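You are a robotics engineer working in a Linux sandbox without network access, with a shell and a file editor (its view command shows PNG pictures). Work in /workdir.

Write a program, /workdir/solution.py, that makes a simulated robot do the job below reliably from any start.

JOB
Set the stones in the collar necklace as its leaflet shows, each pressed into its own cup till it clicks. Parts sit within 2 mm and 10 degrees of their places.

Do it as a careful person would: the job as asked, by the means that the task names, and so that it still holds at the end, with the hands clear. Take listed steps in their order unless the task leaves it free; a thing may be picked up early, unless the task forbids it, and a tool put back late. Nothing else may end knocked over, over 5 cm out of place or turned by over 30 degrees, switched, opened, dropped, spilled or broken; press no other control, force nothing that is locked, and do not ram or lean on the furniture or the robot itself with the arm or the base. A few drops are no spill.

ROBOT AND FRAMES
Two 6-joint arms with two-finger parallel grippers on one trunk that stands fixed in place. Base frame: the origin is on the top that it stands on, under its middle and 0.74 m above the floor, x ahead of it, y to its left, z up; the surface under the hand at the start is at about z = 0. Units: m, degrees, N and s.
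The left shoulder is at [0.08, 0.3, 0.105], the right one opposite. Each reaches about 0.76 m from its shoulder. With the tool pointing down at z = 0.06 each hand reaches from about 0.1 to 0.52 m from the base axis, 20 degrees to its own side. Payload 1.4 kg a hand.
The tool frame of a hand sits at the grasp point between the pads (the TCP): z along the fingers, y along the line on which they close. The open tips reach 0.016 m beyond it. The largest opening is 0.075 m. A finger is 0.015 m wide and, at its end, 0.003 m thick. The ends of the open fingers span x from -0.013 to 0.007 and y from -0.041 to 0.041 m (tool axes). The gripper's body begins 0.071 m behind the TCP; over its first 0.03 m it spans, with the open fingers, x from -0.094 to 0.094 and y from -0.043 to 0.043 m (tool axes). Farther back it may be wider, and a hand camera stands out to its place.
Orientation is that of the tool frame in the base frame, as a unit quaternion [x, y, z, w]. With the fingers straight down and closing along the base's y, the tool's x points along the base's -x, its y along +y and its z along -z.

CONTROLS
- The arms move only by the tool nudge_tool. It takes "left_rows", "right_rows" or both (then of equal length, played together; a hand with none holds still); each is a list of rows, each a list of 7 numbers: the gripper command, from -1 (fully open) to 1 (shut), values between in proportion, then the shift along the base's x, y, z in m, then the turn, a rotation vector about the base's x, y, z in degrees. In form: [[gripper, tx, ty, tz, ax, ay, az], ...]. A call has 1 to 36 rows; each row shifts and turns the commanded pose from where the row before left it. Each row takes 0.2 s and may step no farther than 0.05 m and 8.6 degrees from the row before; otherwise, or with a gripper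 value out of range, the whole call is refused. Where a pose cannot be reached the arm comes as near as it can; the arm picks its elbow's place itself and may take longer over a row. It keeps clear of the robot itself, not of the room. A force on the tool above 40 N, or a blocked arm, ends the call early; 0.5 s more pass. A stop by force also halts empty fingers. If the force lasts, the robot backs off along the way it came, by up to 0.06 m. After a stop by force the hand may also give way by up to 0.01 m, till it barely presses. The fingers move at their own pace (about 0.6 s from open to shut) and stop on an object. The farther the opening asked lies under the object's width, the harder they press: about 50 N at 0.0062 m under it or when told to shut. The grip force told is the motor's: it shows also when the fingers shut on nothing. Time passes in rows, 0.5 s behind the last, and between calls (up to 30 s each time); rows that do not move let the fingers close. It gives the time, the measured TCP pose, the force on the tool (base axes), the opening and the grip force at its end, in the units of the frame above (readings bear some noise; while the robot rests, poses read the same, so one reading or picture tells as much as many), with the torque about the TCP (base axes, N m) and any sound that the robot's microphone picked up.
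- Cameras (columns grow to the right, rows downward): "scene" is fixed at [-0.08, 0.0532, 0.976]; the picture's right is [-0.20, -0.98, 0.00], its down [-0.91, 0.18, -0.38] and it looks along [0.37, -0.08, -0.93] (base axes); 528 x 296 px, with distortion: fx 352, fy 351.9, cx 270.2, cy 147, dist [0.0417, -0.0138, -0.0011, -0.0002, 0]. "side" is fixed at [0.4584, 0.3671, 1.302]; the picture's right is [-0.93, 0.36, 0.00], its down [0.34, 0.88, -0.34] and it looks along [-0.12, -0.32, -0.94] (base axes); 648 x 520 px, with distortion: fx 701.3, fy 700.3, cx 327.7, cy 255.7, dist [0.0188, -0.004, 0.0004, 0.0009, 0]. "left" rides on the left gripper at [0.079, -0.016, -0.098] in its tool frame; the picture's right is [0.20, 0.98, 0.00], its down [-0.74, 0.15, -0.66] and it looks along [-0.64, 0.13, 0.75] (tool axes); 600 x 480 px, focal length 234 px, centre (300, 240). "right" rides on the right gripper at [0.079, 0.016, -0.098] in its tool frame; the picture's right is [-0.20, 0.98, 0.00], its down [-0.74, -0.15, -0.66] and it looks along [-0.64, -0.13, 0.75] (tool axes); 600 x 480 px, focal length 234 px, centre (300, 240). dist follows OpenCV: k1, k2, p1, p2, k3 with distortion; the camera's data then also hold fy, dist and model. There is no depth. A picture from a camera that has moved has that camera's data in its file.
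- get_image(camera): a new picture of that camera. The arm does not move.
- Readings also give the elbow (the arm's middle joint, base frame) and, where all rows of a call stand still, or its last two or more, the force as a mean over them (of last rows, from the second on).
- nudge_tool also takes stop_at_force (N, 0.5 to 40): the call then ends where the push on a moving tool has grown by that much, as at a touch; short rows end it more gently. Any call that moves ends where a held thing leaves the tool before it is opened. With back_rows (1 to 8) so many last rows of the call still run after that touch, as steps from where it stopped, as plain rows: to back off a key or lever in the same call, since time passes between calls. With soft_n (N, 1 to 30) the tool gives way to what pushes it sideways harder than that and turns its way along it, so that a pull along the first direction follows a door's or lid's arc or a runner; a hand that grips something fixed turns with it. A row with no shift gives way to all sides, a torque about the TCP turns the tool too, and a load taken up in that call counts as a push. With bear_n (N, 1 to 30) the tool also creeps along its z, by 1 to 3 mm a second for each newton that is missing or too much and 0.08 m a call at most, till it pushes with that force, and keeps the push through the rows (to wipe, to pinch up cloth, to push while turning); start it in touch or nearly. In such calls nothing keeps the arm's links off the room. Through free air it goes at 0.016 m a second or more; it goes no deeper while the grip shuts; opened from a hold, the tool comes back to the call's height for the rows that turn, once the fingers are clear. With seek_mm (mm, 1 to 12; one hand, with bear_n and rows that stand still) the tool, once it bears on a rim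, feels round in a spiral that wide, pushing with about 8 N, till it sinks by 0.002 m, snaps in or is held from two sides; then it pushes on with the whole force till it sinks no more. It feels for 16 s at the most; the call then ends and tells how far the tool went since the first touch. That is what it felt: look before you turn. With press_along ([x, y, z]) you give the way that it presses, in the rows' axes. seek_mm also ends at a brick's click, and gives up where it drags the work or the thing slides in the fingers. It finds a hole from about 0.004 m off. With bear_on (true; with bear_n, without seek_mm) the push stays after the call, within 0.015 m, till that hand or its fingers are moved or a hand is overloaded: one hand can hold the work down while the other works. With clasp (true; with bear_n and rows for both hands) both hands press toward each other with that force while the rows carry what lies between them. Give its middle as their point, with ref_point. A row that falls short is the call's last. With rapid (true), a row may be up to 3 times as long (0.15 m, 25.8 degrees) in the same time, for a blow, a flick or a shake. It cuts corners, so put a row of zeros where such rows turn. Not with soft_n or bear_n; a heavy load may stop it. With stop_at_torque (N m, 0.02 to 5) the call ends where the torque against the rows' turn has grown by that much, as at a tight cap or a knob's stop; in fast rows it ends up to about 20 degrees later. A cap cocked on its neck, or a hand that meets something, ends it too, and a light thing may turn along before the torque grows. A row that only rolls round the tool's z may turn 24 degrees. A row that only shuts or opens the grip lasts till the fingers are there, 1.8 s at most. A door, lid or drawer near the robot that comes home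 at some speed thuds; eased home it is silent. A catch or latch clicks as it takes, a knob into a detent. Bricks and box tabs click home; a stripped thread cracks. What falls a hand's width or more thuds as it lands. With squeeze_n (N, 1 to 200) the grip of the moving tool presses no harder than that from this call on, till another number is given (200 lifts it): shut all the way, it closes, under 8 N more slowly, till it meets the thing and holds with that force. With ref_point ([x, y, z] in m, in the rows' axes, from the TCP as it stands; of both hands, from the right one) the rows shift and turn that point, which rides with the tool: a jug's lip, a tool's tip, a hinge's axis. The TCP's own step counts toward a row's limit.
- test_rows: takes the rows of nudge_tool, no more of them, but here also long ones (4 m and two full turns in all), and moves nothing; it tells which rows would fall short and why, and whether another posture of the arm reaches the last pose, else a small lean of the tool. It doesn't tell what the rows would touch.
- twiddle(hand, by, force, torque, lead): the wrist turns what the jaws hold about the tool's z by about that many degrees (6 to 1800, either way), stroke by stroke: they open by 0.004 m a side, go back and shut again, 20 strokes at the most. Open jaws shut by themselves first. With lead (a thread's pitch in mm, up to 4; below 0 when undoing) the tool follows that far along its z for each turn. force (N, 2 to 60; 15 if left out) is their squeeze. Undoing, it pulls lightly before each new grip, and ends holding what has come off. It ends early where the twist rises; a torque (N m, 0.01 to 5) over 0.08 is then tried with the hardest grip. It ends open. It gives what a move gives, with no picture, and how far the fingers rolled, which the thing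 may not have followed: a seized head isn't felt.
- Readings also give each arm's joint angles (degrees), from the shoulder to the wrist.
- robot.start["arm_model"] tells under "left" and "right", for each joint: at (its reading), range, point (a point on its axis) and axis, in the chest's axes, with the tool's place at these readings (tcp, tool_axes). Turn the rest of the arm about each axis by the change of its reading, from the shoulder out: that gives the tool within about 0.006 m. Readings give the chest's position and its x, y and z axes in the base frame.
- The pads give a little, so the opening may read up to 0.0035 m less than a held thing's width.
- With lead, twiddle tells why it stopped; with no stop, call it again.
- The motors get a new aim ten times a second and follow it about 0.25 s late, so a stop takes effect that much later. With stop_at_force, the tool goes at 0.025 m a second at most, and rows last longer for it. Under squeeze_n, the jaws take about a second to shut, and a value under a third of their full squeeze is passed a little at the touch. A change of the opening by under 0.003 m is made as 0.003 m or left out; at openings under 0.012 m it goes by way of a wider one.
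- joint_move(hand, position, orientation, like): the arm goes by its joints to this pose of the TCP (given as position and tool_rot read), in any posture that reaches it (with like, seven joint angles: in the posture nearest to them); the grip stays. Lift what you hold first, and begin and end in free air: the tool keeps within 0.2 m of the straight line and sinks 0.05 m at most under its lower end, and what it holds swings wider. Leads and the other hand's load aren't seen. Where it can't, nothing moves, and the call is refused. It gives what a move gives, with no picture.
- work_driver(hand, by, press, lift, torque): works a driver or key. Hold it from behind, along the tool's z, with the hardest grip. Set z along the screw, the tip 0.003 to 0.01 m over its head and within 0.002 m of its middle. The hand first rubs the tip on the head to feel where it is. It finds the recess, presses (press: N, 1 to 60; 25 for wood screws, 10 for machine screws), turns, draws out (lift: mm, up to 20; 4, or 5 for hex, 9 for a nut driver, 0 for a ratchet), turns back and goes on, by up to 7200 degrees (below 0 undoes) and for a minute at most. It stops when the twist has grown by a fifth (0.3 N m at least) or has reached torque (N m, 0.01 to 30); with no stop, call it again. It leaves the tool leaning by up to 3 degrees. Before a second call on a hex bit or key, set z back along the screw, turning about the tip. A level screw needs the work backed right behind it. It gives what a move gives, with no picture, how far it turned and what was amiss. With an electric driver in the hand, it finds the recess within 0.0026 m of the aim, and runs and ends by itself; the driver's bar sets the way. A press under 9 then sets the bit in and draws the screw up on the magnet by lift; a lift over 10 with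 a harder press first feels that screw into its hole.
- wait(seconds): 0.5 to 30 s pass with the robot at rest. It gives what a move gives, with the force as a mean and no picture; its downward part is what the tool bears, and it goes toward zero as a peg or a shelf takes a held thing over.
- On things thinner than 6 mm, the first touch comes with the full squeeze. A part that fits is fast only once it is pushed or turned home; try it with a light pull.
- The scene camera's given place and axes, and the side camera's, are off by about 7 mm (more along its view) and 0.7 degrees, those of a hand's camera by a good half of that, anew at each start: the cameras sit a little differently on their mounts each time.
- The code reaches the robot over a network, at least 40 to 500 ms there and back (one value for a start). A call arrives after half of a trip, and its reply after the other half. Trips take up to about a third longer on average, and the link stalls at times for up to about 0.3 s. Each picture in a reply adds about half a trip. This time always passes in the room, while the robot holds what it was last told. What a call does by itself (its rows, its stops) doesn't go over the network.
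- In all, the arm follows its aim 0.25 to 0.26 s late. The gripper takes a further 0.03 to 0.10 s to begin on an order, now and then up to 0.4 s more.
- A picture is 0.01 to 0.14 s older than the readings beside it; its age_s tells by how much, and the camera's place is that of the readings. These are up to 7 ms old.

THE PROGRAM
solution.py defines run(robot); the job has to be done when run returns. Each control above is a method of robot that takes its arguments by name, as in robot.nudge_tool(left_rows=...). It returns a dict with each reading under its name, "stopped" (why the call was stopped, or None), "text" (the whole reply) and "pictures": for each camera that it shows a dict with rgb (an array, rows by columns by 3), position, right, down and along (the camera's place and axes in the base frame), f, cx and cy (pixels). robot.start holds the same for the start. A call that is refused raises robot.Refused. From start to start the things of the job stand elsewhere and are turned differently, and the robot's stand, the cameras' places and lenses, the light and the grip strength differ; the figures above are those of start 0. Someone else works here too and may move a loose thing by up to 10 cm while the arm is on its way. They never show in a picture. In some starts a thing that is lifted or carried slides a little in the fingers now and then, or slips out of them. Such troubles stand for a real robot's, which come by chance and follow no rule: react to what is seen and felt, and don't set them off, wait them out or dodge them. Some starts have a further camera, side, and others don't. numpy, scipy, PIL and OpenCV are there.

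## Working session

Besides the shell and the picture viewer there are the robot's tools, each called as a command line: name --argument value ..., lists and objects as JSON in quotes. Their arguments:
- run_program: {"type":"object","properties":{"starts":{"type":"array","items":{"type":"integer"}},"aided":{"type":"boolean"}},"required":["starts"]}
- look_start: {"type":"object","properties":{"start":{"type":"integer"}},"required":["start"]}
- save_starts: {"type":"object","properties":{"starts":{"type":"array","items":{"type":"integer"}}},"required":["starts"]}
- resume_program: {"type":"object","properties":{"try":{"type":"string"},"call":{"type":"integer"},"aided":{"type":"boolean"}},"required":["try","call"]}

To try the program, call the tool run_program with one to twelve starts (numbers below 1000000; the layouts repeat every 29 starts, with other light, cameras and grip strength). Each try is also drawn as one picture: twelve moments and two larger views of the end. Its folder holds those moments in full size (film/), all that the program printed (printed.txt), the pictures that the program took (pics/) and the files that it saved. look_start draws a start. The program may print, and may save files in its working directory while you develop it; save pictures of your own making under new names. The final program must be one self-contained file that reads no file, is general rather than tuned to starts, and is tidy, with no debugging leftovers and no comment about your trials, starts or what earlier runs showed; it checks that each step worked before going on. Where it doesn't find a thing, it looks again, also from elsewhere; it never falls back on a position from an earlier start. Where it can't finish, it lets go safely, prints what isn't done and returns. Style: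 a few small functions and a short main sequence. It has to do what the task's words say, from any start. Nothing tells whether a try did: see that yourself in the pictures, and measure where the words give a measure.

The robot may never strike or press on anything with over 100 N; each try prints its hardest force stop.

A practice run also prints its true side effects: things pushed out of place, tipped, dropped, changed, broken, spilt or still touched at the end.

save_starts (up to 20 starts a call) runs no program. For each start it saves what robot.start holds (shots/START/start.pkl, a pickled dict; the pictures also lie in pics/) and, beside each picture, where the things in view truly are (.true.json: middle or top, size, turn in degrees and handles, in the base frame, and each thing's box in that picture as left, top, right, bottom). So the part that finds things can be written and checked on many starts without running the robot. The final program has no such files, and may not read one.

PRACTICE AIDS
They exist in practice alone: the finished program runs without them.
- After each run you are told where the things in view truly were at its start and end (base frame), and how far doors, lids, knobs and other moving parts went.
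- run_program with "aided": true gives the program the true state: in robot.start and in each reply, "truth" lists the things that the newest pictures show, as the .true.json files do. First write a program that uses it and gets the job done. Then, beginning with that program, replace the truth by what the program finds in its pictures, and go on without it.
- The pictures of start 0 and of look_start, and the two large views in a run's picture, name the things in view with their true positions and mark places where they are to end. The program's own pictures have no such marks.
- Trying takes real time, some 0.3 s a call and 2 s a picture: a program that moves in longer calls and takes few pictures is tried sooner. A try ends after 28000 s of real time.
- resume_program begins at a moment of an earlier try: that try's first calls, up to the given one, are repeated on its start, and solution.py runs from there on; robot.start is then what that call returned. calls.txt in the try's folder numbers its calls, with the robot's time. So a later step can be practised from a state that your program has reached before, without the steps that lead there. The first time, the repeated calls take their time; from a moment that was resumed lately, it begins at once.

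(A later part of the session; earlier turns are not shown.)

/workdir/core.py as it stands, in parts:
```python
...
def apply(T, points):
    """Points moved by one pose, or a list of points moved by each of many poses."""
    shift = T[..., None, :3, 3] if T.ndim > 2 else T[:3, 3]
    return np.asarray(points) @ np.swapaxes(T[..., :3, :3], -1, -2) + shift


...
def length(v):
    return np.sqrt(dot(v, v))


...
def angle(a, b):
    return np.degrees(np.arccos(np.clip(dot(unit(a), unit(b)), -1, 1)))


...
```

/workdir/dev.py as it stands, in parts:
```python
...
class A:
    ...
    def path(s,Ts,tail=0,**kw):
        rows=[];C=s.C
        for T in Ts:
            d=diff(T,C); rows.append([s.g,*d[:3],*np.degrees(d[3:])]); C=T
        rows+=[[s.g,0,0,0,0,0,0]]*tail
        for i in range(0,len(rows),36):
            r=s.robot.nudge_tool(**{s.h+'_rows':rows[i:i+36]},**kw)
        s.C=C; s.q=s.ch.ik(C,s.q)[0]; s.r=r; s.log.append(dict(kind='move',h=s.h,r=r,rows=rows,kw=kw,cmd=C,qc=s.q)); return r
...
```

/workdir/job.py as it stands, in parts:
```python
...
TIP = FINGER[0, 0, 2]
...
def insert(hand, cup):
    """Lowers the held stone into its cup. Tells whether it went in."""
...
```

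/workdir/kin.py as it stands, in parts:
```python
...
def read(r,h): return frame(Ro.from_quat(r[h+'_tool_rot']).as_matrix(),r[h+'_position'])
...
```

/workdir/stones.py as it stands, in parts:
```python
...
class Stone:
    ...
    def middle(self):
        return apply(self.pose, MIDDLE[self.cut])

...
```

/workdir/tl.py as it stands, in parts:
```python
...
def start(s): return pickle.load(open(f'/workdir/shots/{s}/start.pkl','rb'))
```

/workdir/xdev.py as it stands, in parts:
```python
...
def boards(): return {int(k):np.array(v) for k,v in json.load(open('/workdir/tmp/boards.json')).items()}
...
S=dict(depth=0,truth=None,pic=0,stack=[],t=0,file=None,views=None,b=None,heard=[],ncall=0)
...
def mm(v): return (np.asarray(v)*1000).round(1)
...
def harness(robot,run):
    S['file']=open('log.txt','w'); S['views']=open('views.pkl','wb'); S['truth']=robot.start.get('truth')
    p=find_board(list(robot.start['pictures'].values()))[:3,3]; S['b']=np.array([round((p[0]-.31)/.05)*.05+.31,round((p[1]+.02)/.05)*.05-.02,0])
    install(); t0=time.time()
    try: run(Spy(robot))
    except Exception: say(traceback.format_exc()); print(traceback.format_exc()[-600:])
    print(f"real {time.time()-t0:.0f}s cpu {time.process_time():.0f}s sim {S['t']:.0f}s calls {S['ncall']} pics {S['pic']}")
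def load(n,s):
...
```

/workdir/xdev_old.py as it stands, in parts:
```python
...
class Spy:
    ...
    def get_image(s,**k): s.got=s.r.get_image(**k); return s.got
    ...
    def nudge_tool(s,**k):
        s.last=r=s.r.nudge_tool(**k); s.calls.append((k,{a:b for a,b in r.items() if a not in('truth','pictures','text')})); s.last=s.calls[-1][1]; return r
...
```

```bash
cd /workdir && sed -n 14,75p runs/017_start31/log.txt | cut -c1-250
```

```text
            blue [-185.6  194.1    7.5] tilt 3 yaw 157 | true[ 1. -0.  0.] tilt 0 yaw 66
            pink [-165.7  -43.8    7.1] tilt 90 yaw 128 | true[ 1. -0. -0.] tilt 90 yaw 126
            white [  28.8 -134.7   18.1] tilt 1 yaw 2 | true[ 0. -0. -0.] tilt 0 yaw 49
            white [ -61.4 -241.    18.2] tilt 3 yaw 179 | true[ 0.  0. -0.] tilt 0 yaw 123
   100 #71   advance ======== teal [-16.   0.] 0 from teal [108.5 118.9  17.8]
   131 #81       fit_stone: [(29, 173), (30, 41), (31, 144)] score 0.52 lead 0.18 match 0.99 teal [108.  118.6  18.2] tilt 1 yaw 103 | true[ 0.  0. -0.] tilt 0 yaw 94
   131 #81     inspect: left True
   131 #81     plan_grasp: reach 0.46 slant 1 lean -1 w 16.0 tip [0.  0.  5.4] q [ 20.  41.  70.  70.  87. 105.]
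   133 #83       still_there: True 32 178 teal [107.9 119.3  18.2] tilt 1 yaw 103 | true[ 0. -0. -0.] tilt 0 yaw 94
   138 #85         look 33 118 err [ 1.4 -1.5  3.5] [-0.1 -0.4 -0.2] lag [ 0.  -0.1 -0.6  0.5  0.  -0.1]
   142 #87         look 34 125 err [-0.1 -0.7 -0.5] [-0.1 -0.1 -0.1] lag [ 0.1  0.  -0.6  0.4 -0.   0. ]
   144 #88       shut 0.0143
   146 #89     pick: True width 0.0143 held [ 0.7  0.  14.3]
   146 #89       insert cup [-16.    0.   14.3] collar [ 0. -0.]
   153 #91         check_hold: True 35 324 held [ 0.1  0.3 16.7] axis [0.02, -0.0, -1.0] F [4.0, -2.6, 0.1] base [-14.1   1.3  32.4] teal [-14.    1.3  39.8] tilt 1 yaw -134 | true[1. 1. 2.] tilt 0 yaw -142
   158 #93           look 36 317 err [ 0.9 -2.4  3. ] [-0.8 -0.2 -0.3] lag [-0.  -0.3 -0.  -0.3 -0.2 -0.2]
   162 #95           look 37 319 err [ 0.2 -0.7  0.6] [-0.4 -0.1  0.1] lag [-0.  -0.  -0.5  0.  -0.2  0. ]
   166 #97           look 38 328 err [-0.5  1.7 -1.8] [-0.  0.  0.] lag [-0.  -0.3  0.3 -0.4 -0.2 -0.1]
   170 #99           look 39 313 err [ 0.4  0.3 -1.2] [-0.1  0.   0.1] lag [-0.  -0.1  0.  -0.4 -0.2  0. ]
   174 #101        touch 40 280 base [-16.5  -0.7  12.7] F [1.1, -0.1, 2.8] teal [-16.5  -0.6  20.1] tilt 1 yaw -135 | true[2. 1. 2.] tilt 2 yaw -143
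   176 #102      insert: True
   179 #104      let_go: teal [-15.6  -0.8  20.8] tilt 1 slant 1
   185 #107          look 41 316 err [2.7 0.1 1.3] [-0.5 -0.1  0.2] lag [-0.2 -0.1 -0.  -0.2 -0.2 -0.1]
   189 #109          look 42 319 err [-0.2  0.3 -2.7] [-0.   0.1  0.2] lag [-0.2  0.2  0.1 -0.4 -0.2  0. ]
   193 #111          look 43 332 err [-0.5  0.9  1.4] [-0.2 -0.1  0.2] lag [-0.1 -0.3  0.3 -0.3 -0.1  0.1]
   197 #113          look 44 328 err [ 0.2 -2.   0.8] [-0.4 -0.2  0.1] lag [-0.1 -0.1 -0.  -0.4 -0.2  0. ]
   201 #115          look 45 320 err [-1.2  0.3 -0.6] [-0.  0.  0.] lag [-0.1 -0.2  0.3 -0.4 -0.2  0.1]
   204 #116        bear 8 [1.67, -2.82, 6.5] [0.3477, -0.0154, 0.0429]
   207 #117        bear 15 [1.42, -3.8, 14.31] [0.3472, -0.0154, 0.0418]
   210 #118        bear 22 [-1.75, -1.41, 20.57] [0.3468, -0.0162, 0.0407]
   213 #119        bear 30 [-5.23, 0.78, 27.06] [0.3464, -0.0167, 0.0356]
   216 #120        bear 30 [-6.96, 1.77, 29.91] [0.3462, -0.0168, 0.0336]
   217 #121        STOPPED stopped (left hand): the force on the tool passed its limit at 53 N (the readings are from after the stop); the commanded pose is now the measured one
   218 #122    seat: True NOT SET
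   218 #122  advance: True
   218 #122  advance ======== teal [-16.   0.] 0 from teal [-16.1  -0.2  21.3]
   238 #132      fit_stone: [(46, 308), (47, 335), (48, 353)] score 0.47 lead 0.01 match 0.76 teal [-15.8   1.   22.9] tilt 8 yaw -23 | true[-0. -0. -1.] tilt 0 yaw -135
   247 #136      fit_stone: [(46, 308), (47, 335), (48, 353), (49, 339), (50, 332)] score 0.47 lead 0.02 match 0.66 teal [-15.8   0.9  22.8] tilt 3 yaw 56 | true[-0.  0. -1.] tilt 0 yaw -135
   247 #136    inspect: right True
   247 #136    plan_grasp: reach 0.40 slant 3 lean -3 w 15.9 tip [0.  0.  5.4] q [39. 34. 80. 67. 89. 77.]
   254 #138      still_there: True 51 368 teal [-15.9   0.9  22.7] tilt 3 yaw 56 | true[-0.  0. -1.] tilt 0 yaw -135
   259 #140        look 52 389 err [-0.3  0.6 -0.6] [ 0.2 -0.1  0.1] lag [-0.1 -0.   0.2 -0.2  0.  -0. ]
   261 #141      shut 0.0145
   263 #142    pick: True width 0.0145 held [ 0.6 -0.  14.4]
   263 #142      insert cup [-16.    0.   14.3] collar [-0.1  0.9]
   264 #144        check_hold: True 53 351 held [ 0.8  0.4 14.6] axis [-0.0, -0.0, -1.0] F [4.0, 3.1, 0.5] base [-14.3  -0.9  35.2] teal [-14.1  -0.9  42.6] tilt 1 yaw 59 | true[ 0. -0. -1.] tilt 2 yaw -132
   269 #146          look 54 387 err [-1.8  2.   2. ] [ 0.3 -0.1  0.4] lag [ 0.1 -0.3  0.1  0.1 -0.1 -0.1]
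   272 #148          look 55 392 err [1.  1.2 0. ] [ 0.3 -0.2  0.1] lag [ 0.1 -0.  -0.2 -0.1 -0.1  0. ]
   276 #150          look 56 395 err [ 0.2 -0.4  0.7] [ 0.1 -0.1 -0.1] lag [ 0.2 -0.1 -0.2  0.1 -0.1  0.2]
   281 #152        touch 57 389 base [-16.2   1.4  15.1] F [0.6, 0.0, 4.2] teal [-16.2   1.3  22.5] tilt 0 yaw 60 | true[-1. -0. -0.] tilt 3 yaw -131
   282 #153      insert: True
   286 #155      let_go: teal [-16.9   2.1  22.6] tilt 0 slant 1
   291 #158          look 58 388 err [0.7 2.1 0.8] [ 0.2 -0.2 -0.2] lag [ 0.1  0.1 -0.4  0.1  0.   0.3]
   295 #160          look 59 387 err [-1.7 -0.2  0.9] [ 0.2 -0.1  0.3] lag [ 0.2 -0.3  0.1  0.  -0.   0. ]
   299 #162          look 60 389 err [-0.6  0.7  0.9] [0.1 0.  0.2] lag [ 0.1 -0.1 -0.3  0.2 -0.1  0. ]
   302 #163        bear 8 [3.7, 2.3, 7.23] [0.3422, -0.0118, 0.0465]
   305 #164        bear 15 [3.55, 0.96, 13.99] [0.3428, -0.0111, 0.0453]
   308 #165        bear 22 [1.82, -1.59, 20.76] [0.3427, -0.0111, 0.0441]
   311 #166        bear 30 [-0.36, -5.35, 27.37] [0.342, -0.012, 0.0393]
   314 #167        bear 30 [-0.89, -6.96, 30.35] [0.3412, -0.0122, 0.0376]
   317 #169    seat: True NOT SET
   317 #169  advance: True
```

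```bash
cd /workdir && sed -n 96,124p runs/017_start41/log.txt | cut -c1-250; echo; sed -n 178,204p runs/017_start33/log.txt | cut -c1-250
```

```text
   378 #204    plan_grasp: reach 0.39 slant 3 lean 0 w 15.9 tip [0.  0.  5.4] q [21. 31. 86. 63. 90. 61.]
   382 #206      still_there: True 74 86 red [  43.6 -156.7   18.7] tilt 3 yaw 147 | true[ 0. -0. -1.] tilt 0 yaw -46
   387 #208        look 75 91 err [ 1.3 -1.4 -0.8] [-0.1 -0.2 -0.3] lag [-0.  -0.   0.2 -0.1  0.1  0.1]
   391 #210        look 76 91 err [-0.4 -0.4  1.3] [-0.  -0.1 -0.3] lag [-0.1 -0.2  0.1  0.1  0.   0.2]
   393 #211      shut 0.0147
   395 #212    pick: True width 0.0147 held [ 0.  -0.  12.5]
   395 #212      insert cup [ -9.8 -30.5  14.3] collar [ 0.8 -1.1]
   398 #214        check_hold: True 77 270 held [-1.1 -0.  14.8] axis [0.01, -0.0, -1.0] F [-5.1, -4.6, -1.4] base [ -5.8 -36.9  38.4] red [ -6.  -36.8  45.8] tilt 1 yaw 136 | true[-0.  1.  1.] tilt 2 yaw -59
   402 #216          look 78 317 err [-0.9  1.1  1.3] [ 0.2 -0.1 -0. ] lag [ 0.1 -0.2  0.1  0.   0.   0.2]
   406 #218          look 79 320 err [0.4 1.1 1.3] [ 0.3 -0.2  0.1] lag [ 0.1 -0.2 -0.1  0.  -0.1  0.1]
   410 #220          look 80 321 err [0.1 0.2 1.8] [ 0.2 -0.2  0.1] lag [ 0.1 -0.4 -0.1  0.2  0.   0.1]
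   415 #222        touch 81 298 base [ -7.4 -32.2  13. ] F [1.5, -0.3, 4.0] red [ -7.4 -32.3  20.4] tilt 1 yaw 135 | true[-1.  1.  2.] tilt 3 yaw -60
   416 #223      insert: True
   420 #225      let_go: red [ -8.2 -29.7  20.6] tilt 1 slant 1
   426 #228          look 82 300 err [-0.6  2.3  2.6] [ 0.3 -0.2  0.1] lag [ 0.1 -0.3 -0.1  0.1 -0.1  0.1]
   430 #230          look 83 302 err [1.4 0.1 1.2] [ 0.3 -0.4 -0.1] lag [ 0.1 -0.3 -0.2  0.   0.   0.2]
   434 #232          look 84 308 err [-0.5 -1.1  0.4] [ 0.1  0.1 -0.2] lag [ 0.1 -0.3 -0.1  0.2 -0.1  0.2]
   438 #233        bear 8 [3.18, 2.34, 6.98] [0.3551, 0.0008, 0.0462]
   441 #234        bear 15 [2.18, 0.27, 14.1] [0.355, 0.001, 0.0451]
   444 #235        bear 22 [0.97, -1.78, 20.97] [0.3551, 0.0011, 0.0443]
   447 #236        bear 30 [-0.79, -5.21, 27.52] [0.3554, 0.0009, 0.0393]
   448 #237        STOPPED stopped in row 6 (right hand): the force on the tool passed its limit at 88 N (the readings are from after the stop); the commanded pose is now the measured one
   448 #237        bear 30 [-2.1, -6.51, 28.19] [0.3623, 0.0056, 0.036]
   452 #240    seat: True NOT SET
   452 #240  advance: True
   452 #240  advance ======== red [ -9.8 -30.5] 0 from red [ -8.3 -31.8  21.3]
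   465 #247      fit_stone: [(85, 143), (86, 300), (87, 314)] score 0.41 lead 0.04 match 0.59 red [ -8.2 -30.3  20.5] tilt 88 yaw -18 | true[0. 1. 0.] tilt 90 yaw -61
   472 #251      fit_stone: [(85, 143), (86, 300), (87, 314), (88, 330), (89, 318)] score 0.40 lead 0.06 match 0.58 red [ -8.4 -30.4  20.5] tilt 87 yaw 85 | true[0. 1. 0.] tilt 90 yaw -61
   472 #251    inspect: right True

   739 #410        look 155 42 err [-1.3 -0.3  1.6] [-0.2 -0.1 -0.2] lag [ 0.2 -0.3  0.2 -0.1 -0.2 -0.1]
   743 #412        look 156 43 err [-0.3  0.3  1.2] [-0.  -0.2 -0. ] lag [ 0.2 -0.4  0.2 -0.1 -0.1  0. ]
   745 #413      shut 0.0148
   747 #414    pick: True width 0.0148 held [-2.8 -0.  12.5]
   747 #414      insert cup [  7.8 -56.1  14.3] collar [ 1.  -0.9]
   750 #416        check_hold: True 157 295 held [-2.5  0.  12.8] axis [0.19, 0.0, -0.98] F [-0.7, 2.6, 0.0] base [ 11.4 -55.6  43.2] teal [ 11.2 -55.6  50.6] tilt 1 yaw -29 | true[-50.  -0.  -1.] tilt 2 yaw -148
   755 #418          look 158 301 err [ 0.2 -1.  -1. ] [-0.3 -0.1  0.2] lag [ 0.1 -0.2  0.6 -0.7 -0.   0.2]
   759 #420          look 159 301 err [-0.5  0.1  4.6] [-0.4 -0.1 -0.1] lag [ 0.1 -0.6  0.3 -0.1 -0.1  0. ]
   763 #422          look 160 274 err [ 0.6 -0.8  2.2] [-0.2 -0.3 -0.3] lag [ 0.2 -0.2 -0.5  0.   0.1  0.1]
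   767 #424          look 161 299 err [-0.3 -0.  -0.9] [-0.  -0.1 -0.1] lag [ 0.2 -0.2 -0.2 -0.1  0.   0.1]
   772 #426        touch 162 303 base [ 12.1 -60.   17.9] F [1.1, -0.3, 3.3] teal [ 12.  -59.8  25.3] tilt 1 yaw -29 | true[-50.   1.  -0.] tilt 4 yaw -148
   774 #428        check_hold: True 163 274 held [-2.9  0.1 13.4] axis [0.21, 0.0, -0.98] F [-5.3, 6.8, -2.8] base [ 11.2 -58.5  38.3] teal [ 11.1 -58.5  45.7] tilt 1 yaw -29 | true[-50.   0.   0.] tilt 4 yaw -148
   778 #430          look 164 303 err [-0.4  0.   0.1] [-0.3 -0.1  0.1] lag [ 0.1 -0.4  0.8 -0.6 -0.   0.1]
   783 #432        touch 165 298 base [  9.8 -56.4  14.5] F [1.2, -1.6, 3.3] teal [  9.8 -56.3  21.9] tilt 1 yaw -30 | true[-50.   0.   0.] tilt 4 yaw -148
   784 #433      insert: True
   787 #435      let_go: teal [  8.6 -56.7  22.1] tilt 1 slant 12
   793 #438          look 166 277 err [-0.1 -1.5  1.7] [-0.4 -0.2  0.1] lag [ 0.1 -0.3  0.2 -0.4  0.   0.1]
   797 #440          look 167 268 err [-0.1  0.2  1. ] [-0.3 -0.1 -0.1] lag [ 0.1 -0.5  0.4 -0.4 -0.  -0.1]
   800 #441        bear 8 [4.12, -3.79, 6.29] [0.3216, -0.1346, 0.0491]
   803 #442        bear 15 [4.27, -1.8, 13.27] [0.3218, -0.1345, 0.0478]
   806 #443        bear 22 [2.41, 2.82, 19.3] [0.3215, -0.1354, 0.0463]
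   808 #444        STOPPED stopped in row 6 (left hand): the force on the tool passed its limit at 69 N (the readings are from after the stop); the commanded pose is now the measured one
   808 #444        bear 30 [1.07, 5.72, 22.78] [0.3281, -0.1449, 0.0352]
   811 #447    seat: True NOT SET
   811 #447  advance: True
   811 #447  advance ======== teal [  7.8 -56.1] 0 from teal [  9.2 -56.6  21.3]
   830 #457      fit_stone: [(168, 333), (169, 141), (170, 172)] score 0.53 lead 0.02 match 0.74 teal [  7.9 -55.   22.5] tilt 6 yaw -148 | true[-50.  -2.  -0.] tilt 0 yaw -159
```

```bash
cd /workdir && python - <<'EOF'
s=open('xdev.py').read()
s=s.replace("S['b']=np.array([round((p[0]-.31)/.05)*.05+.31,round((p[1]+.02)/.05)*.05-.02,0])","S['b']=np.array([round((p[0]-.31)/.05)*.05+.31,round((p[1]+.02)/.05)*.05-.02,0])\n    import re; m=re.search(r'start(\\d+)',os.getcwd())\n    if m: S['b']=boards()[int(m[1])%29]")
open('xdev.py','w').write(s)
EOF
cat > tmp/pr.py <<'EOF'
import sys,re; sys.path.insert(0,'/workdir')
from xdev import *
run=int(sys.argv[1]); rows=[]
for s in map(int,sys.argv[2].split(',')):
    V,E=load(run,s); L=open(f'runs/{run:03d}_start{s}/log.txt').read().split('\n'); b=boards()[s%29]
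    last=None; bears=[]
    for l in L:
        if 'advance ====' in l: col=l.split('======== ')[1].split()[0]; bears=[]
        m=re.search(r' look (\d+) ',l)
        if m: last=int(m[1])
        if ' touch ' in l: tz=float(re.search(r'base \[\s*\S+\s+\S+\s+(\S+?)\s*\]',l)[1])
        m=re.search(r'bear (\d+) (\[.*?\]) (\[.*?\])',l)
        if m: bears.append((int(m[1]),eval(m[2]),np.array(eval(m[3]))))
        if 'seat: True' in l and bears:
            e=V[last]; st=e['stones'][-1]; tip=apply(e['tool'],[0.4*MM,0,TIP])
            T=[t for t in e['truth'] if t['name'].startswith(col) and 'stone' in t['name']]
            t=min(T,key=lambda t:length(np.array(t['centre'])-b-st[1][:3,3]))
            d=(tip-Stone(*st).middle())@e['tool'][:3,:3]
            dt=(np.array(t['centre'])-b-Stone(*st).middle())
            print(s,last,e['side'][0],CUT[col][:2],'NO ' if 'NOT' in l else 'ok ',f'b{bears[-1][0]:<2d} tz {tz} true tilt {t["tilt"]} z {t["centre"][2]*1e3:.0f} d{mm(dt[:2]).round()} tipoff {mm(d[:2])} slant {angle(e["tool"][:3,2],-UP):.0f} r {length((apply(e["board"],tip)-ARM_FEET[int(e["side"]=="right")])[:2]):.2f} dz',[round((x[2][2]-bears[0][2][2])*1e3,1) for x in bears[1:]])
EOF
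python tmp/pr.py 17 31,41,51,57,32 | sed 's/np.float64//g; s/[()]//g' | sort -k5,5 -s
```

```text
31 45 l ro NO  b30 tz 12.7 true tilt 0 z 22 d[1. 0.] tipoff [0.9 0.9] slant 0 r 0.43 dz [-1.1, -2.2, -7.3, -9.3]
31 60 r ro NO  b30 tz 15.1 true tilt 0 z 22 d[0. 0.] tipoff [-0.9 -0.1] slant 0 r 0.40 dz [-1.2, -2.4, -7.2, -8.9]
31 73 r ro NO  b30 tz 14.6 true tilt 0 z 22 d[1. 1.] tipoff [-0.6  0.9] slant 0 r 0.40 dz [-1.6, -2.6, -7.4, -9.0]
31 179 r ro NO  b30 tz 15.3 true tilt 0 z 22 d[0. 2.] tipoff [0.5 0.2] slant 0 r 0.49 dz [-1.8, -3.1, -6.5, -10.7]
31 447 l ro NO  b30 tz 13.3 true tilt 0 z 21 d[1. 2.] tipoff [-0.3  0.1] slant 0 r 0.42 dz [-1.2, -2.2, -7.1, -7.9]
41 43 l ro NO  b30 tz 14.5 true tilt 0 z 22 d[ 0. -1.] tipoff [-0.8  0.1] slant 0 r 0.40 dz [-0.9, -1.7, -6.5, -7.6]
41 84 r ro NO  b30 tz 13.0 true tilt 0 z 22 d[0. 1.] tipoff [0.7 1. ] slant 0 r 0.42 dz [-1.1, -1.9, -6.9, -10.2]
41 107 r ro NO  b30 tz 13.0 true tilt 0 z 22 d[2. 2.] tipoff [-0.1 -0.1] slant 0 r 0.42 dz [-1.2, -1.9, -7.2, -8.3]
41 129 r ro NO  b30 tz 12.8 true tilt 0 z 22 d[2. 2.] tipoff [ 0.2 -0.2] slant 0 r 0.42 dz [-0.9, -2.0, -7.1, -8.1]
41 181 r ro NO  b30 tz 15.2 true tilt 0 z 22 d[2. 3.] tipoff [-0.1 -0.5] slant 0 r 0.42 dz [-1.2, -2.3, -7.7, -8.8]
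41 268 l ro NO  b30 tz 14.7 true tilt 0 z 22 d[1. 3.] tipoff [-0.4  0.3] slant 0 r 0.38 dz [-0.9, -1.4, -6.6, -7.0]
41 354 r ro NO  b30 tz 14.7 true tilt 0 z 22 d[0. 4.] tipoff [ 0.1 -0.1] slant 0 r 0.41 dz [-1.8, -2.6, -7.6, -9.1]
41 1033 l sq NO  b30 tz 14.6 true tilt 16 z 22 d[-0.  5.] tipoff [-6.8  0.1] slant 10 r 0.41 dz [-0.8, -1.6, -5.9, -7.0]
51 42 l ro NO  b30 tz 15.0 true tilt 0 z 22 d[-0.  0.] tipoff [ 0.5 -0.7] slant 0 r 0.39 dz [-1.7, -2.4, -7.6, -8.6]
51 65 l ro NO  b30 tz 12.8 true tilt 0 z 22 d[1. 0.] tipoff [-1.  -0.4] slant 0 r 0.39 dz [-1.5, -2.5, -7.4, -8.4]
51 85 l ro NO  b30 tz 13.9 true tilt 0 z 22 d[ 1. -0.] tipoff [ 0.  -0.7] slant 0 r 0.39 dz [-1.5, -2.4, -6.3, -8.7]
51 129 r ro NO  b30 tz 13.2 true tilt 0 z 22 d[2. 0.] tipoff [0.6 0.4] slant 0 r 0.43 dz [-1.4, -2.4, -7.8, -9.3]
51 144 l ro NO  b30 tz 15.2 true tilt 0 z 22 d[ 1. -0.] tipoff [-0.7  0.1] slant 0 r 0.39 dz [-1.5, -2.3, -7.5, -8.6]
51 167 r ro NO  b30 tz 12.9 true tilt 23 z 23 d[0. 2.] tipoff [ 1. -1.] slant 0 r 0.46 dz [-1.0, -2.0, -5.6, -9.4]
51 192 l ro NO  b30 tz 14.7 true tilt 0 z 22 d[2. 0.] tipoff [-0.8  0.1] slant 0 r 0.38 dz [-1.3, -2.2, -7.2, -7.7]
51 218 r ro NO  b30 tz 15.4 true tilt 58 z 23 d[-2.  1.] tipoff [-0.1 -0.6] slant 0 r 0.46 dz [-1.5, -2.5, -6.5, -10.7]
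51 291 r ro NO  b30 tz 13.1 true tilt 62 z 23 d[ 6. -2.] tipoff [0.2 0.8] slant 0 r 0.46 dz [-1.3, -2.2, -5.9, -9.4]
51 355 r ro NO  b30 tz 12.1 true tilt 0 z 22 d[2. 1.] tipoff [0.2 1.5] slant 0 r 0.42 dz [-1.5, -2.8, -6.9, -8.8]
51 388 l ro NO  b30 tz 13.0 true tilt 20 z 22 d[3. 1.] tipoff [ 0.3 -0.6] slant 0 r 0.37 dz [-1.1, -2.2, -7.1, -7.9]
51 413 l ro NO  b30 tz 12.8 true tilt 0 z 22 d[4. 1.] tipoff [1.  0.2] slant 0 r 0.37 dz [-1.3, -2.4, -7.1, -7.9]
51 428 l ro NO  b30 tz 13.3 true tilt 0 z 22 d[3. 1.] tipoff [-0.4 -0.3] slant 0 r 0.37 dz [-0.9, -1.6, -7.5, -7.8]
51 768 l ro NO  b30 tz 15.9 true tilt 0 z 22 d[ 5. -1.] tipoff [-0.6  0.8] slant 0 r 0.39 dz [-1.3, -2.3, -7.6, -8.4]
51 870 r ro NO  b30 tz 15.6 true tilt 0 z 22 d[4. 1.] tipoff [ 0.4 -0.1] slant 0 r 0.42 dz [-1.4, -3.0, -7.8, -9.1]
51 1088 r ro NO  b30 tz 15.5 true tilt 0 z 22 d[5. 1.] tipoff [-0.1  1.2] slant 0 r 0.42 dz [-1.7, -2.8, -7.1, -9.4]
51 1254 l sq NO  b30 tz 13.0 true tilt 16 z 22 d[5. 2.] tipoff [-0.2 -1.1] slant 0 r 0.34 dz [-1.0, -2.0, -6.8, -7.3]
57 40 r ro NO  b30 tz 12.7 true tilt 0 z 22 d[-0.  1.] tipoff [-0.3  0.4] slant 0 r 0.31 dz [-0.5, -0.9, -5.3, -5.4]
32 54 l ro NO  b30 tz 15.3 true tilt 24 z 23 d[ 0. -1.] tipoff [0.3 0.2] slant 0 r 0.36 dz [-0.6, -1.5, -6.8, -7.1]
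32 102 r ro NO  b30 tz 14.3 true tilt 0 z 22 d[-0. -1.] tipoff [0.3 0.8] slant 0 r 0.42 dz [-1.6, -3.0, -7.1, -9.7]
32 189 l ro NO  b30 tz 15.2 true tilt 20 z 22 d[ 0. -0.] tipoff [-1.1  0.5] slant 0 r 0.42 dz [-1.1, -2.0, -7.1, -9.1]
32 421 r ov NO  b30 tz 15.4 true tilt 10 z 23 d[-1. -2.] tipoff [-0.7 -0. ] slant 0 r 0.38 dz [-1.1, -2.0, -4.7, -7.1]
31 88 r ro ok  b30 tz 12.9 true tilt 0 z 22 d[0. 1.] tipoff [0.1 0.5] slant 0 r 0.40 dz [-1.5, -2.5, -6.3]
31 99 r ro ok  b15 tz 12.7 true tilt 0 z 22 d[1. 0.] tipoff [0.5 0.8] slant 0 r 0.43 dz [-1.9]
31 126 l ro ok  b22 tz 13.1 true tilt 0 z 22 d[1. 1.] tipoff [ 0.6 -1.3] slant 0 r 0.46 dz [-1.3, -3.4]
31 140 l ro ok  b15 tz 14.4 true tilt 0 z 22 d[1. 2.] tipoff [-0.6  1.1] slant 0 r 0.41 dz [-2.0]
31 161 r ro ok  b15 tz 15.3 true tilt 0 z 22 d[1. 2.] tipoff [ 0.2 -1.3] slant 0 r 0.38 dz [-1.8]
31 480 l ro ok  b15 tz 15.7 true tilt 0 z 22 d[2. 1.] tipoff [-1.1 -0.1] slant 0 r 0.42 dz [-1.7]
31 771 l sq ok  b15 tz 14.6 true tilt 0 z 22 d[3. 0.] tipoff [-0.5 -0.3] slant 0 r 0.38 dz [-2.1]
31 785 l sq ok  b22 tz 14.9 true tilt 0 z 22 d[2. 1.] tipoff [-0.4  0.8] slant 0 r 0.44 dz [-1.2, -3.0]
31 796 l sq ok  b15 tz 14.3 true tilt 0 z 22 d[3. 2.] tipoff [ 0.5 -0.5] slant 0 r 0.37 dz [-2.1]
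31 809 r sq ok  b15 tz 13.9 true tilt 0 z 22 d[2. 2.] tipoff [1.  0.3] slant 0 r 0.35 dz [-1.7]
31 831 r dr ok  b15 tz 12.8 true tilt 0 z 22 d[4. 2.] tipoff [ 0.6 -0.8] slant 0 r 0.35 dz [-1.7]
31 844 r ov ok  b22 tz 13.8 true tilt 0 z 22 d[2. 3.] tipoff [-0.9 -0.7] slant 0 r 0.38 dz [-0.9, -2.8]
41 58 l ro ok  b15 tz 12.8 true tilt 0 z 22 d[ 0. -0.] tipoff [-6.   0.2] slant 10 r 0.41 dz [-2.0]
41 68 l ro ok  b15 tz 14.6 true tilt 0 z 22 d[ 1. -1.] tipoff [-0.1  0.1] slant 0 r 0.39 dz [-1.9]
41 259 l ro ok  b22 tz 13.2 true tilt 0 z 22 d[2. 1.] tipoff [-0.3  0.6] slant 0 r 0.42 dz [-1.6, -3.1]
41 341 l ro ok  b15 tz 13.0 true tilt 0 z 22 d[0. 2.] tipoff [-0.2 -0.2] slant 0 r 0.38 dz [-1.5]
41 381 r ro ok  b15 tz 15.3 true tilt 0 z 22 d[1. 3.] tipoff [-1.   0.7] slant 0 r 0.41 dz [-1.8]
41 623 l ro ok  b15 tz 14.1 true tilt 0 z 22 d[1. 4.] tipoff [-0.1 -0.1] slant 0 r 0.40 dz [-1.8]
41 1018 l sq ok  b8  tz 14.9 true tilt 0 z 22 d[1. 3.] tipoff [ 0.  -0.7] slant 0 r 0.35 dz []
41 1130 l sq ok  b15 tz 14.8 true tilt 0 z 22 d[1. 3.] tipoff [-6.9 -0.2] slant 10 r 0.41 dz [-1.4]
41 1142 l sq ok  b15 tz 14.8 true tilt 0 z 22 d[0. 3.] tipoff [0.7 0.6] slant 0 r 0.35 dz [-1.7]
41 1155 r sq ok  b15 tz 14.9 true tilt 0 z 22 d[2. 3.] tipoff [-0.2 -1. ] slant 0 r 0.38 dz [-2.3]
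41 1167 r dr ok  b15 tz 14.3 true tilt 0 z 22 d[4. 3.] tipoff [-0.2 -0.9] slant 0 r 0.39 dz [-1.7]
41 1188 l ov ok  b15 tz 14.6 true tilt 0 z 22 d[1. 1.] tipoff [1.  0.7] slant 0 r 0.37 dz [-1.8]
51 154 l ro ok  b15 tz 15.3 true tilt 0 z 22 d[ 2. -0.] tipoff [0.  0.3] slant 0 r 0.39 dz [-2.2]
51 320 r ro ok  b22 tz 12.5 true tilt 0 z 22 d[2. 0.] tipoff [ 1.2 -0.2] slant 0 r 0.46 dz [-1.7, -3.5]
51 379 r ro ok  b15 tz 15.7 true tilt 0 z 22 d[2. 2.] tipoff [-0.4  0.1] slant 0 r 0.42 dz [-2.3]
51 520 l ro ok  b15 tz 12.8 true tilt 0 z 22 d[4. 1.] tipoff [ 0.4 -1.1] slant 0 r 0.37 dz [-1.9]
51 585 r ro ok  b15 tz 10.1 true tilt 0 z 22 d[ 2. -0.] tipoff [ 0.1 -0.7] slant 0 r 0.41 dz [-2.0]
51 858 l ro ok  b15 tz 15.1 true tilt 0 z 22 d[4. 1.] tipoff [ 0.1 -0.9] slant 0 r 0.39 dz [-2.0]
51 1229 l sq ok  b15 tz 14.9 true tilt 0 z 22 d[6. 0.] tipoff [-0.1  1.2] slant 0 r 0.34 dz [-1.5]
51 1244 l sq ok  b15 tz 14.6 true tilt 0 z 22 d[ 5. -0.] tipoff [-0.5 -0.4] slant 0 r 0.40 dz [-2.2]
51 1276 l sq ok  b15 tz 13.0 true tilt 0 z 22 d[6. 1.] tipoff [-0.8  0.3] slant 0 r 0.34 dz [-1.7]
51 1286 r sq ok  b15 tz 14.2 true tilt 0 z 22 d[5. 2.] tipoff [ 0.7 -0.3] slant 0 r 0.38 dz [-2.1]
51 1302 l dr ok  b15 tz 14.9 true tilt 0 z 22 d[7. 0.] tipoff [1.1 0.3] slant 0 r 0.34 dz [-1.5]
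51 1311 l ov ok  b15 tz 15.2 true tilt 0 z 22 d[6. 1.] tipoff [0.4 0.2] slant 0 r 0.37 dz [-1.9]
57 52 r ro ok  b15 tz 12.6 true tilt 0 z 22 d[-2.  1.] tipoff [-1.  0.] slant 0 r 0.31 dz [-1.6]
57 64 r ro ok  b15 tz 15.4 true tilt 0 z 22 d[ 1. -0.] tipoff [ 1.1 -0.7] slant 0 r 0.33 dz [-1.4]
57 76 r ro ok  b30 tz 14.6 true tilt 18 z 22 d[-1.  0.] tipoff [ 0.1 -0.1] slant 0 r 0.30 dz [-0.3, -0.5, -3.8, -4.6]
57 90 l ro ok  b15 tz 15.5 true tilt 0 z 22 d[ 0. -0.] tipoff [-0.2  1. ] slant 0 r 0.45 dz [-2.0]
57 102 r ro ok  b15 tz 12.5 true tilt 0 z 22 d[-1.  0.] tipoff [ 0.2 -1.4] slant 0 r 0.30 dz [-1.3]
57 114 r ro ok  b15 tz 15.7 true tilt 0 z 22 d[ 0. -1.] tipoff [-0.7 -0.5] slant 0 r 0.39 dz [-1.8]
57 513 l sq ok  b15 tz 12.5 true tilt 0 z 22 d[-1. -2.] tipoff [-0.1  0.9] slant 0 r 0.43 dz [-1.8]
57 529 r sq ok  b15 tz 12.3 true tilt 0 z 22 d[-0. -0.] tipoff [0.8 0.5] slant 0 r 0.26 dz [-1.1]
57 541 l sq ok  b15 tz 15.1 true tilt 0 z 22 d[ 0. -0.] tipoff [-1.  -0.1] slant 0 r 0.42 dz [-2.0]
57 554 r sq ok  b15 tz 12.3 true tilt 0 z 22 d[-0. -1.] tipoff [0.9 0.1] slant 0 r 0.26 dz [-1.2]
57 565 r dr ok  b15 tz 15.2 true tilt 0 z 22 d[ 2. -0.] tipoff [0.1 0.1] slant 0 r 0.25 dz [-1.0]
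57 598 l ov ok  b15 tz 14.6 true tilt 0 z 22 d[-1.  1.] tipoff [-0.8  0.1] slant 0 r 0.47 dz [-2.1]
32 80 l ro ok  b15 tz 12.8 true tilt 0 z 22 d[ 0. -2.] tipoff [-0.1  0.8] slant 0 r 0.36 dz [-1.9]
32 127 l ro ok  b15 tz 12.5 true tilt 0 z 22 d[-0. -0.] tipoff [-0.5 -0.1] slant 0 r 0.34 dz [-0.8]
32 159 r ro ok  b15 tz 12.7 true tilt 0 z 22 d[-1.  0.] tipoff [1.7 1.1] slant 0 r 0.37 dz [-2.0]
32 176 l ro ok  b15 tz 14.9 true tilt 0 z 22 d[ 1. -0.] tipoff [ 0.9 -0.6] slant 0 r 0.33 dz [-1.6]
32 203 r ro ok  b22 tz 14.1 true tilt 0 z 22 d[ 0. -0.] tipoff [-0.   1.1] slant 0 r 0.37 dz [-1.6, -3.1]
32 219 r ro ok  b15 tz 16.0 true tilt 0 z 22 d[-0. -2.] tipoff [-0.3  0.2] slant 0 r 0.49 dz [-2.4]
32 341 l ro ok  b15 tz 15.1 true tilt 0 z 22 d[-1. -1.] tipoff [0.3 0.6] slant 0 r 0.45 dz [-1.8]
32 350 l sq ok  b15 tz 12.4 true tilt 0 z 22 d[ 2. -2.] tipoff [0.2 0.4] slant 0 r 0.31 dz [-1.4]
32 364 l sq ok  b15 tz 14.7 true tilt 0 z 22 d[ 1. -2.] tipoff [-0.4 -0. ] slant 0 r 0.37 dz [-1.7]
32 375 r sq ok  b15 tz 14.5 true tilt 0 z 22 d[ 1. -0.] tipoff [-1.1  0. ] slant 0 r 0.45 dz [-2.2]
32 385 l sq ok  b15 tz 14.9 true tilt 0 z 22 d[ 0. -2.] tipoff [ 0.3 -0.6] slant 0 r 0.41 dz [-1.8]
32 399 r dr ok  b15 tz 14.3 true tilt 0 z 22 d[ 4. -0.] tipoff [1.  0.2] slant 0 r 0.36 dz [-2.3]
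32 434 l ov ok  b15 tz 15.9 true tilt 0 z 22 d[ 0. -2.] tipoff [-0.9  0. ] slant 0 r 0.34 dz [-1.5]
```

```bash
cd /workdir && sed -i 's/true tilt {t\["tilt"\]} z/true tilt {t["tilt"]} yaw {t["yaw"]:.0f} {col} cup {mm(st[1][:2,3]).round()} z/' tmp/pr.py && python tmp/pr.py 17 31,41,51,57,32,33,36,45 | sed 's/np.float64//g; s/[()]//g' > tmp/pr.txt; python - <<'EOF'
import re,numpy as np
R=[]
for l in open('/workdir/tmp/pr.txt'):
    if ' ro ' in l and 'tilt 0 ' in l:
        R.append((('NO' in l),int(re.search(r'yaw (-?\d+)',l)[1]),int(re.search(r' b(\d+)',l)[1]),re.search(r'yaw -?\d+ (\w+)',l)[1]))
no=np.array([r[0] for r in R]); y=np.array([r[1] for r in R])
print(no.sum(),len(no))
for n in (1,2,3,4,5,6,8,10,12,16,18,20,24,32):
    z=np.exp(1j*np.radians(y*n)); print(n, round(abs(z[no].mean()-z[~no].mean()),2), end=' | ')
print()
for c in ('teal','red','white'): print(c,sum(r[0] for r in R if r[3]==c),sum(1 for r in R if r[3]==c))
print(sorted(y[no])); print(sorted(y[~no]))
EOF
grep " ro " tmp/pr.txt | awk '{print $1,$2,$3,$5,$6,$11,$13,$14,$16,$17,$18}' | sed -n 1,45p | column -c 200
```

```text
32 83
1 0.08 | 2 0.28 | 3 0.25 | 4 0.42 | 5 0.05 | 6 0.35 | 8 0.2 | 10 0.18 | 12 0.24 | 16 0.23 | 18 0.18 | 20 0.21 | 24 0.05 | 32 0.34 | 
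teal 15 39
red 10 25
white 7 19
[np.int64(-178), np.int64(-151), np.int64(-151), np.int64(-146), np.int64(-143), np.int64(-141), np.int64(-133), np.int64(-132), np.int64(-120), np.int64(-117), np.int64(-80), np.int64(-59), np.int64(-45), np.int64(-41), np.int64(-33), np.int64(-26), np.int64(-25), np.int64(-20), np.int64(-11), np.int64(22), np.int64(33), np.int64(41), np.int64(44), np.int64(48), np.int64(51), np.int64(57), np.int64(60), np.int64(66), np.int64(102), np.int64(147), np.int64(169), np.int64(178)]
[np.int64(-180), np.int64(-174), np.int64(-174), np.int64(-169), np.int64(-152), np.int64(-150), np.int64(-149), np.int64(-131), np.int64(-128), np.int64(-115), np.int64(-107), np.int64(-107), np.int64(-95), np.int64(-86), np.int64(-78), np.int64(-70), np.int64(-68), np.int64(-64), np.int64(-61), np.int64(-58), np.int64(-38), np.int64(-30), np.int64(-30), np.int64(-27), np.int64(-14), np.int64(-9), np.int64(-4), np.int64(-1), np.int64(5), np.int64(15), np.int64(18), np.int64(21), np.int64(29), np.int64(54), np.int64(55), np.int64(57), np.int64(58), np.int64(60), np.int64(81), np.int64(109), np.int64(116), np.int64(122), np.int64(124), np.int64(124), np.int64(138), np.int64(163), np.int64(164), np.int64(165), np.int64(169), np.int64(170), np.int64(174)]bash: column: command not found
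```

```bash
cd /workdir && cp solution.py stub.py && cat > solution.py <<'EOF'
import numpy as np
def run(robot):
    def show(tag,r):
        g=robot.get_image(camera='left')
        t=min([t for t in g['truth'] if t['name'].startswith('teal r')],key=lambda t:abs(t['centre'][0]-.344)+abs(t['centre'][1]+.02))
        print(tag,r.get('heard'),r['stopped'],r.get('left_mean force'),r['left_position'],t['centre'],t['tilt'],t['yaw'],g.get('heard'))
        return t
    Z=[1,0,0,0,0,0,0]
    print(show('start',robot.start))
    for f in (4,8,12,16,20):
        r=robot.nudge_tool(left_rows=[Z]*12,bear_n=f,press_along=[0,0,-1],bear_on=True); show(f,r)
    for d in ([1,0],[-2,0],[1,1],[0,-2],[0,1],[2,0],[-4,0],[2,2],[0,-4],[0,2]):
        r=robot.nudge_tool(left_rows=[[1,d[0]*5e-4,d[1]*5e-4,0,0,0,0]]*2+[Z]*4,bear_n=20,press_along=[0,0,-1],bear_on=True); show(d,r)
        if r.get('heard'): break
    print(r['text'])
EOF
```

```text
(no output)
```

resume_program --try "017_start31" --call 115 --aided true

```text
start 31: the program ran to its end; ended at 235 s after 31 calls; force stops 0; side effects: collar stone is still touched; picture: runs/018_start31/film.png
truly, at the start (base frame, m): teal round stone middle [0.468, 0.099, 0.018], turned 94.0 degrees; teal round stone middle [0.461, 0.158, 0.018], turned -158.0 degrees; teal round stone middle [0.509, -0.128, 0.008], turned -19.0 degrees; red round stone middle [0.312, 0.285, 0.008], turned 3.0 degrees; red round stone middle [0.473, -0.14, 0.018], turned -38.0 degrees; white round stone middle [0.299, -0.261, 0.018], turned 123.0 degrees; white round stone middle [0.389, -0.155, 0.018], turned 49.0 degrees; purple square stone middle [0.381, 0.123, 0.017], turned -26.0 degrees; purple square stone middle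 [0.225, 0.184, 0.017], turned -153.0 degrees; green square stone middle [0.182, -0.114, 0.007], turned 37.0 degrees; green square stone middle [0.417, 0.175, 0.017], turned 155.0 degrees; blue oval stone middle [0.175, 0.174, 0.008], turned 66.0 degrees; pink drop stone middle [0.195, -0.064, 0.007], turned 126.0 degrees; teal t-shirt middle [0.356, -0.562, 0.036], its own corners (two of the hem, then the upper outer ends) [[0.36, -0.641, 0.005], [0.352, -0.569, 0.005], [0.454, -0.513, 0.005], [0.279, -0.617, 0.005]], the middle of its top edge [0.379, -0.478, 0.009], 20% lying open; white basket middle [0.365, -0.565, 0.043], turned 0.0 degrees; short brown ring cone middle [0.675, 0.295, 0.028], turned -90.0 degrees
truly, at the end (base frame, m): teal round stone middle [0.346, -0.022, 0.022], turned -142.0 degrees; teal round stone middle [0.462, 0.158, 0.018], turned -158.0 degrees; teal round stone middle [0.509, -0.128, 0.008], turned -19.0 degrees; red round stone middle [0.312, 0.285, 0.008], turned 3.0 degrees; red round stone middle [0.474, -0.14, 0.018], turned -38.0 degrees; white round stone middle [0.3, -0.261, 0.018], turned 123.0 degrees; white round stone middle [0.39, -0.155, 0.018], turned 49.0 degrees; purple square stone middle [0.382, 0.123, 0.017], turned -26.0 degrees; purple square stone middle [0.226, 0.184, 0.017], turned -153.0 degrees; green square stone middle [0.182, -0.114, 0.007], turned 37.0 degrees; green square stone middle [0.418, 0.175, 0.017], turned 155.0 degrees; blue oval stone middle [0.175, 0.174, 0.008], turned 66.0 degrees; pink drop stone middle [0.195, -0.064, 0.007], turned 126.0 degrees; collar necklace middle [0.366, -0.02, 0.013], turned -90.0 degrees; black project board middle [0.361, -0.02, 0.01], turned -90.0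 degrees; teal t-shirt middle [0.356, -0.562, 0.036], its own corners (two of the hem, then the upper outer ends) [[0.36, -0.641, 0.005], [0.352, -0.569, 0.005], [0.454, -0.513, 0.005], [0.279, -0.617, 0.005]], the middle of its top edge [0.379, -0.478, 0.009], 20% lying open
0.016, 0.016, 0.015], 'yaw': -143.0, 'tilt': 0, 'foot_top_z': [0.014, 0.029]}
4 None None [1.53, -2.23, 4.95] [0.3471, -0.0143, 0.0439] [0.345, -0.02, 0.022] 1 -143.0 None
8 None None [2.24, -3.4, 9.11] [0.348, -0.0156, 0.0426] [0.345, -0.021, 0.022] 9 -143.0 None
12 None None [0.96, -2.85, 12.65] [0.3477, -0.0158, 0.0419] [0.345, -0.021, 0.022] 9 -143.0 None
16 None None [-0.15, -2.56, 16.16] [0.3477, -0.0159, 0.0413] [0.345, -0.021, 0.022] 10 -143.0 None
20 None None [-1.7, -1.07, 20.0] [0.3475, -0.0165, 0.0406] [0.346, -0.021, 0.022] 11 -143.0 None
[1, 0] None None [-3.21, -0.41, 21.27] [0.3476, -0.0165, 0.0405] [0.346, -0.021, 0.022] 11 -143.0 None
[-2, 0] None None [-2.83, -0.2, 21.57] [0.3474, -0.0167, 0.0403] [0.346, -0.021, 0.022] 12 -142.0 None
[1, 1] None None [-3.82, -0.2, 21.49] [0.3477, -0.0168, 0.0402] [0.346, -0.021, 0.022] 12 -142.0 None
[0, -2] None None [-4.58, 1.7, 21.39] [0.3476, -0.0169, 0.0402] [0.346, -0.021, 0.022] 12 -142.0 None
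[0, 1] None None [-4.61, 1.39, 21.51] [0.3477, -0.0169, 0.0402] [0.346, -0.021, 0.022] 12 -142.0 None
[2, 0] None None [-7.21, 3.42, 21.29] [0.3479, -0.0172, 0.0401] [0.346, -0.021, 0.022] 13 -142.0 None
[-4, 0] None None [-3.45, 0.97, 22.37] [0.3476, -0.0172, 0.0402] [0.346, -0.021, 0.022] 13 -142.0 None
[2, 2] None None [-5.01, 1.31, 21.4] [0.3479, -0.0171, 0.0401] [0.346, -0.021, 0.022] 13 -142.0 None
[0, -4] None None [-7.63, 6.09, 20.91] [0.3479, -0.0176, 0.04] [0.346, -0.022, 0.022] 14 -142.0 None
[0, 2] None None [-5.09, 1.33, 22.34] [0.348, -0.0174, 0.0401] [0.346, -0.022, 0.022] 14 -142.0 None
time_s: 234.9
left_position: [0.348, -0.0174, 0.0401]
left_tool_rot: [0.965, 0.262, -0.005, 0.021]
left_wrist_force: [-4.4, 2.5, 22.4]
left_mean force: [-5.09, 1.33, 22.34]
left_still pressing with: 20
left_wrist_torque: [-0.03, -0.01, -0.04]
left_grip_width: 0.0
left_gripper_force: 41.2
left_joint angles: [53.1, 33.2, 0.0, 80.7, 63.9, 88.6, -96.4]
left_elbow: [0.159, 0.1677, 0.3262]
right_position: [0.2099, -0.4515, 0.1962]
right_tool_rot: [0.382, 0.915, -0.047, 0.121]
right_wrist_force: [0.3, -0.1, -0.1]
right_mean force: [0.73, -0.06, 0.19]
right_wrist_torque: [-0.02, -0.07, -0.02]
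right_grip_width: 0.0746
right_gripper_force: 0.1
right_joint angles: [-45.6, -14.5, 0.0, 99.9, 79.6, 89.6, -0.2]
right_elbow: [0.0281, -0.2671, 0.3609]
left joints allow a turn about the tool's z of: [20.0, -220.0]
chest position: [-0.0002, -0.0001, 0.1049]
chest axes: [[1.0, 0.0, 0.0003], [0.0, 1.0, 0.0], [-0.0003, 0.0, 1.0]]
```

```bash
cd /workdir
cat > solution.py <<'EOF'
import numpy as np
def run(robot):
    def show(tag,r):
        g=robot.get_image(camera='left')
        t=min([t for t in g['truth'] if t['name'].startswith('teal r')],key=lambda t:abs(t['centre'][0]-.344)+abs(t['centre'][1]+.02))
        print(tag,r.get('heard'),r['stopped'],r.get('left_mean force'),r['left_position'],r['left_grip_width'],t['centre'],t['tilt'],t['foot_top_z'],g.get('heard'))
        return t
    Z=[1,0,0,0,0,0,0]
    show('start',robot.start)
    for f in (6,10,14,18,22,26,30):
        r=robot.nudge_tool(left_rows=[Z]*12,bear_n=f,press_along=[0,0,-1],bear_on=True); show(f,r)
        if r.get('heard'): break
EOF
```

```text
(no output)
```

resume_program --try "017_start31" --call 100 --aided true

```text
start 31: the program ran to its end; ended at 184 s after 7 calls; force stops 0; side effects: collar stone is still touched; picture: runs/019_start31/film.png
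truly, at the start (base frame, m): teal round stone middle [0.468, 0.099, 0.018], turned 94.0 degrees; teal round stone middle [0.461, 0.158, 0.018], turned -158.0 degrees; teal round stone middle [0.509, -0.128, 0.008], turned -19.0 degrees; red round stone middle [0.312, 0.285, 0.008], turned 3.0 degrees; red round stone middle [0.473, -0.14, 0.018], turned -38.0 degrees; white round stone middle [0.299, -0.261, 0.018], turned 123.0 degrees; white round stone middle [0.389, -0.155, 0.018], turned 49.0 degrees; purple square stone middle [0.381, 0.123, 0.017], turned -26.0 degrees; purple square stone middle [0.225, 0.184, 0.017], turned -153.0 degrees; green square stone middle [0.182, -0.114, 0.007], turned 37.0 degrees; green square stone middle [0.417, 0.175, 0.017], turned 155.0 degrees; blue oval stone middle [0.175, 0.174, 0.008], turned 66.0 degrees; pink drop stone middle [0.195, -0.064, 0.007], turned 126.0 degrees; teal t-shirt middle [0.356, -0.562, 0.036], its own corners (two of the hem, then the upper outer ends) [[0.36, -0.641, 0.005], [0.352, -0.569, 0.005], [0.454, -0.513, 0.005], [0.279, -0.617, 0.005]], the middle of its top edge [0.379, -0.478, 0.009], 20% lying open; white basket middle [0.365, -0.565, 0.043], turned 0.0 degrees; short brown ring cone middle [0.675, 0.295, 0.028], turned -90.0 degrees
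truly, at the end (base frame, m): teal round stone middle [0.345, -0.02, 0.021], turned -143.0 degrees; teal round stone middle [0.461, 0.158, 0.018], turned -158.0 degrees; teal round stone middle [0.509, -0.128, 0.008], turned -19.0 degrees; red round stone middle [0.312, 0.285, 0.008], turned 3.0 degrees; red round stone middle [0.473, -0.14, 0.018], turned -38.0 degrees; white round stone middle [0.299, -0.261, 0.018], turned 123.0 degrees; white round stone middle [0.389, -0.155, 0.018], turned 49.0 degrees; purple square stone middle [0.381, 0.123, 0.017], turned -26.0 degrees; purple square stone middle [0.225, 0.184, 0.017], turned -153.0 degrees; green square stone middle [0.182, -0.114, 0.007], turned 37.0 degrees; green square stone middle [0.417, 0.175, 0.017], turned 155.0 degrees; blue oval stone middle [0.175, 0.174, 0.008], turned 66.0 degrees; pink drop stone middle [0.195, -0.064, 0.007], turned 126.0 degrees; collar necklace middle [0.366, -0.02, 0.013], turned -90.0 degrees; black project board middle [0.36, -0.02, 0.01], turned -90.0 degrees; teal t-shirt middle [0.356, -0.562, 0.036], its own corners (two of the hem, then the upper outer ends) [[0.36, -0.641, 0.005], [0.352, -0.569, 0.005], [0.454, -0.513, 0.005], [0.279, -0.617, 0.005]], the middle of its top edge [0.379, -0.478, 0.009], 20% lying open
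start None None None [0.3436, -0.0122, 0.0344] 0.0142 [0.345, -0.02, 0.022] 2 [0.014, 0.03] None
6 None None [2.2, -3.56, 7.65] [0.3439, -0.0124, 0.0338] 0.0142 [0.345, -0.02, 0.022] 2 [0.014, 0.029] None
10 None None [1.86, -3.79, 11.15] [0.3442, -0.0125, 0.033] 0.0142 [0.345, -0.02, 0.022] 2 [0.014, 0.029] None
14 snap None [0.76, -3.11, 14.57] [0.3435, -0.0124, 0.0314] 0.0142 [0.345, -0.02, 0.021] 1 [0.013, 0.028] None
```

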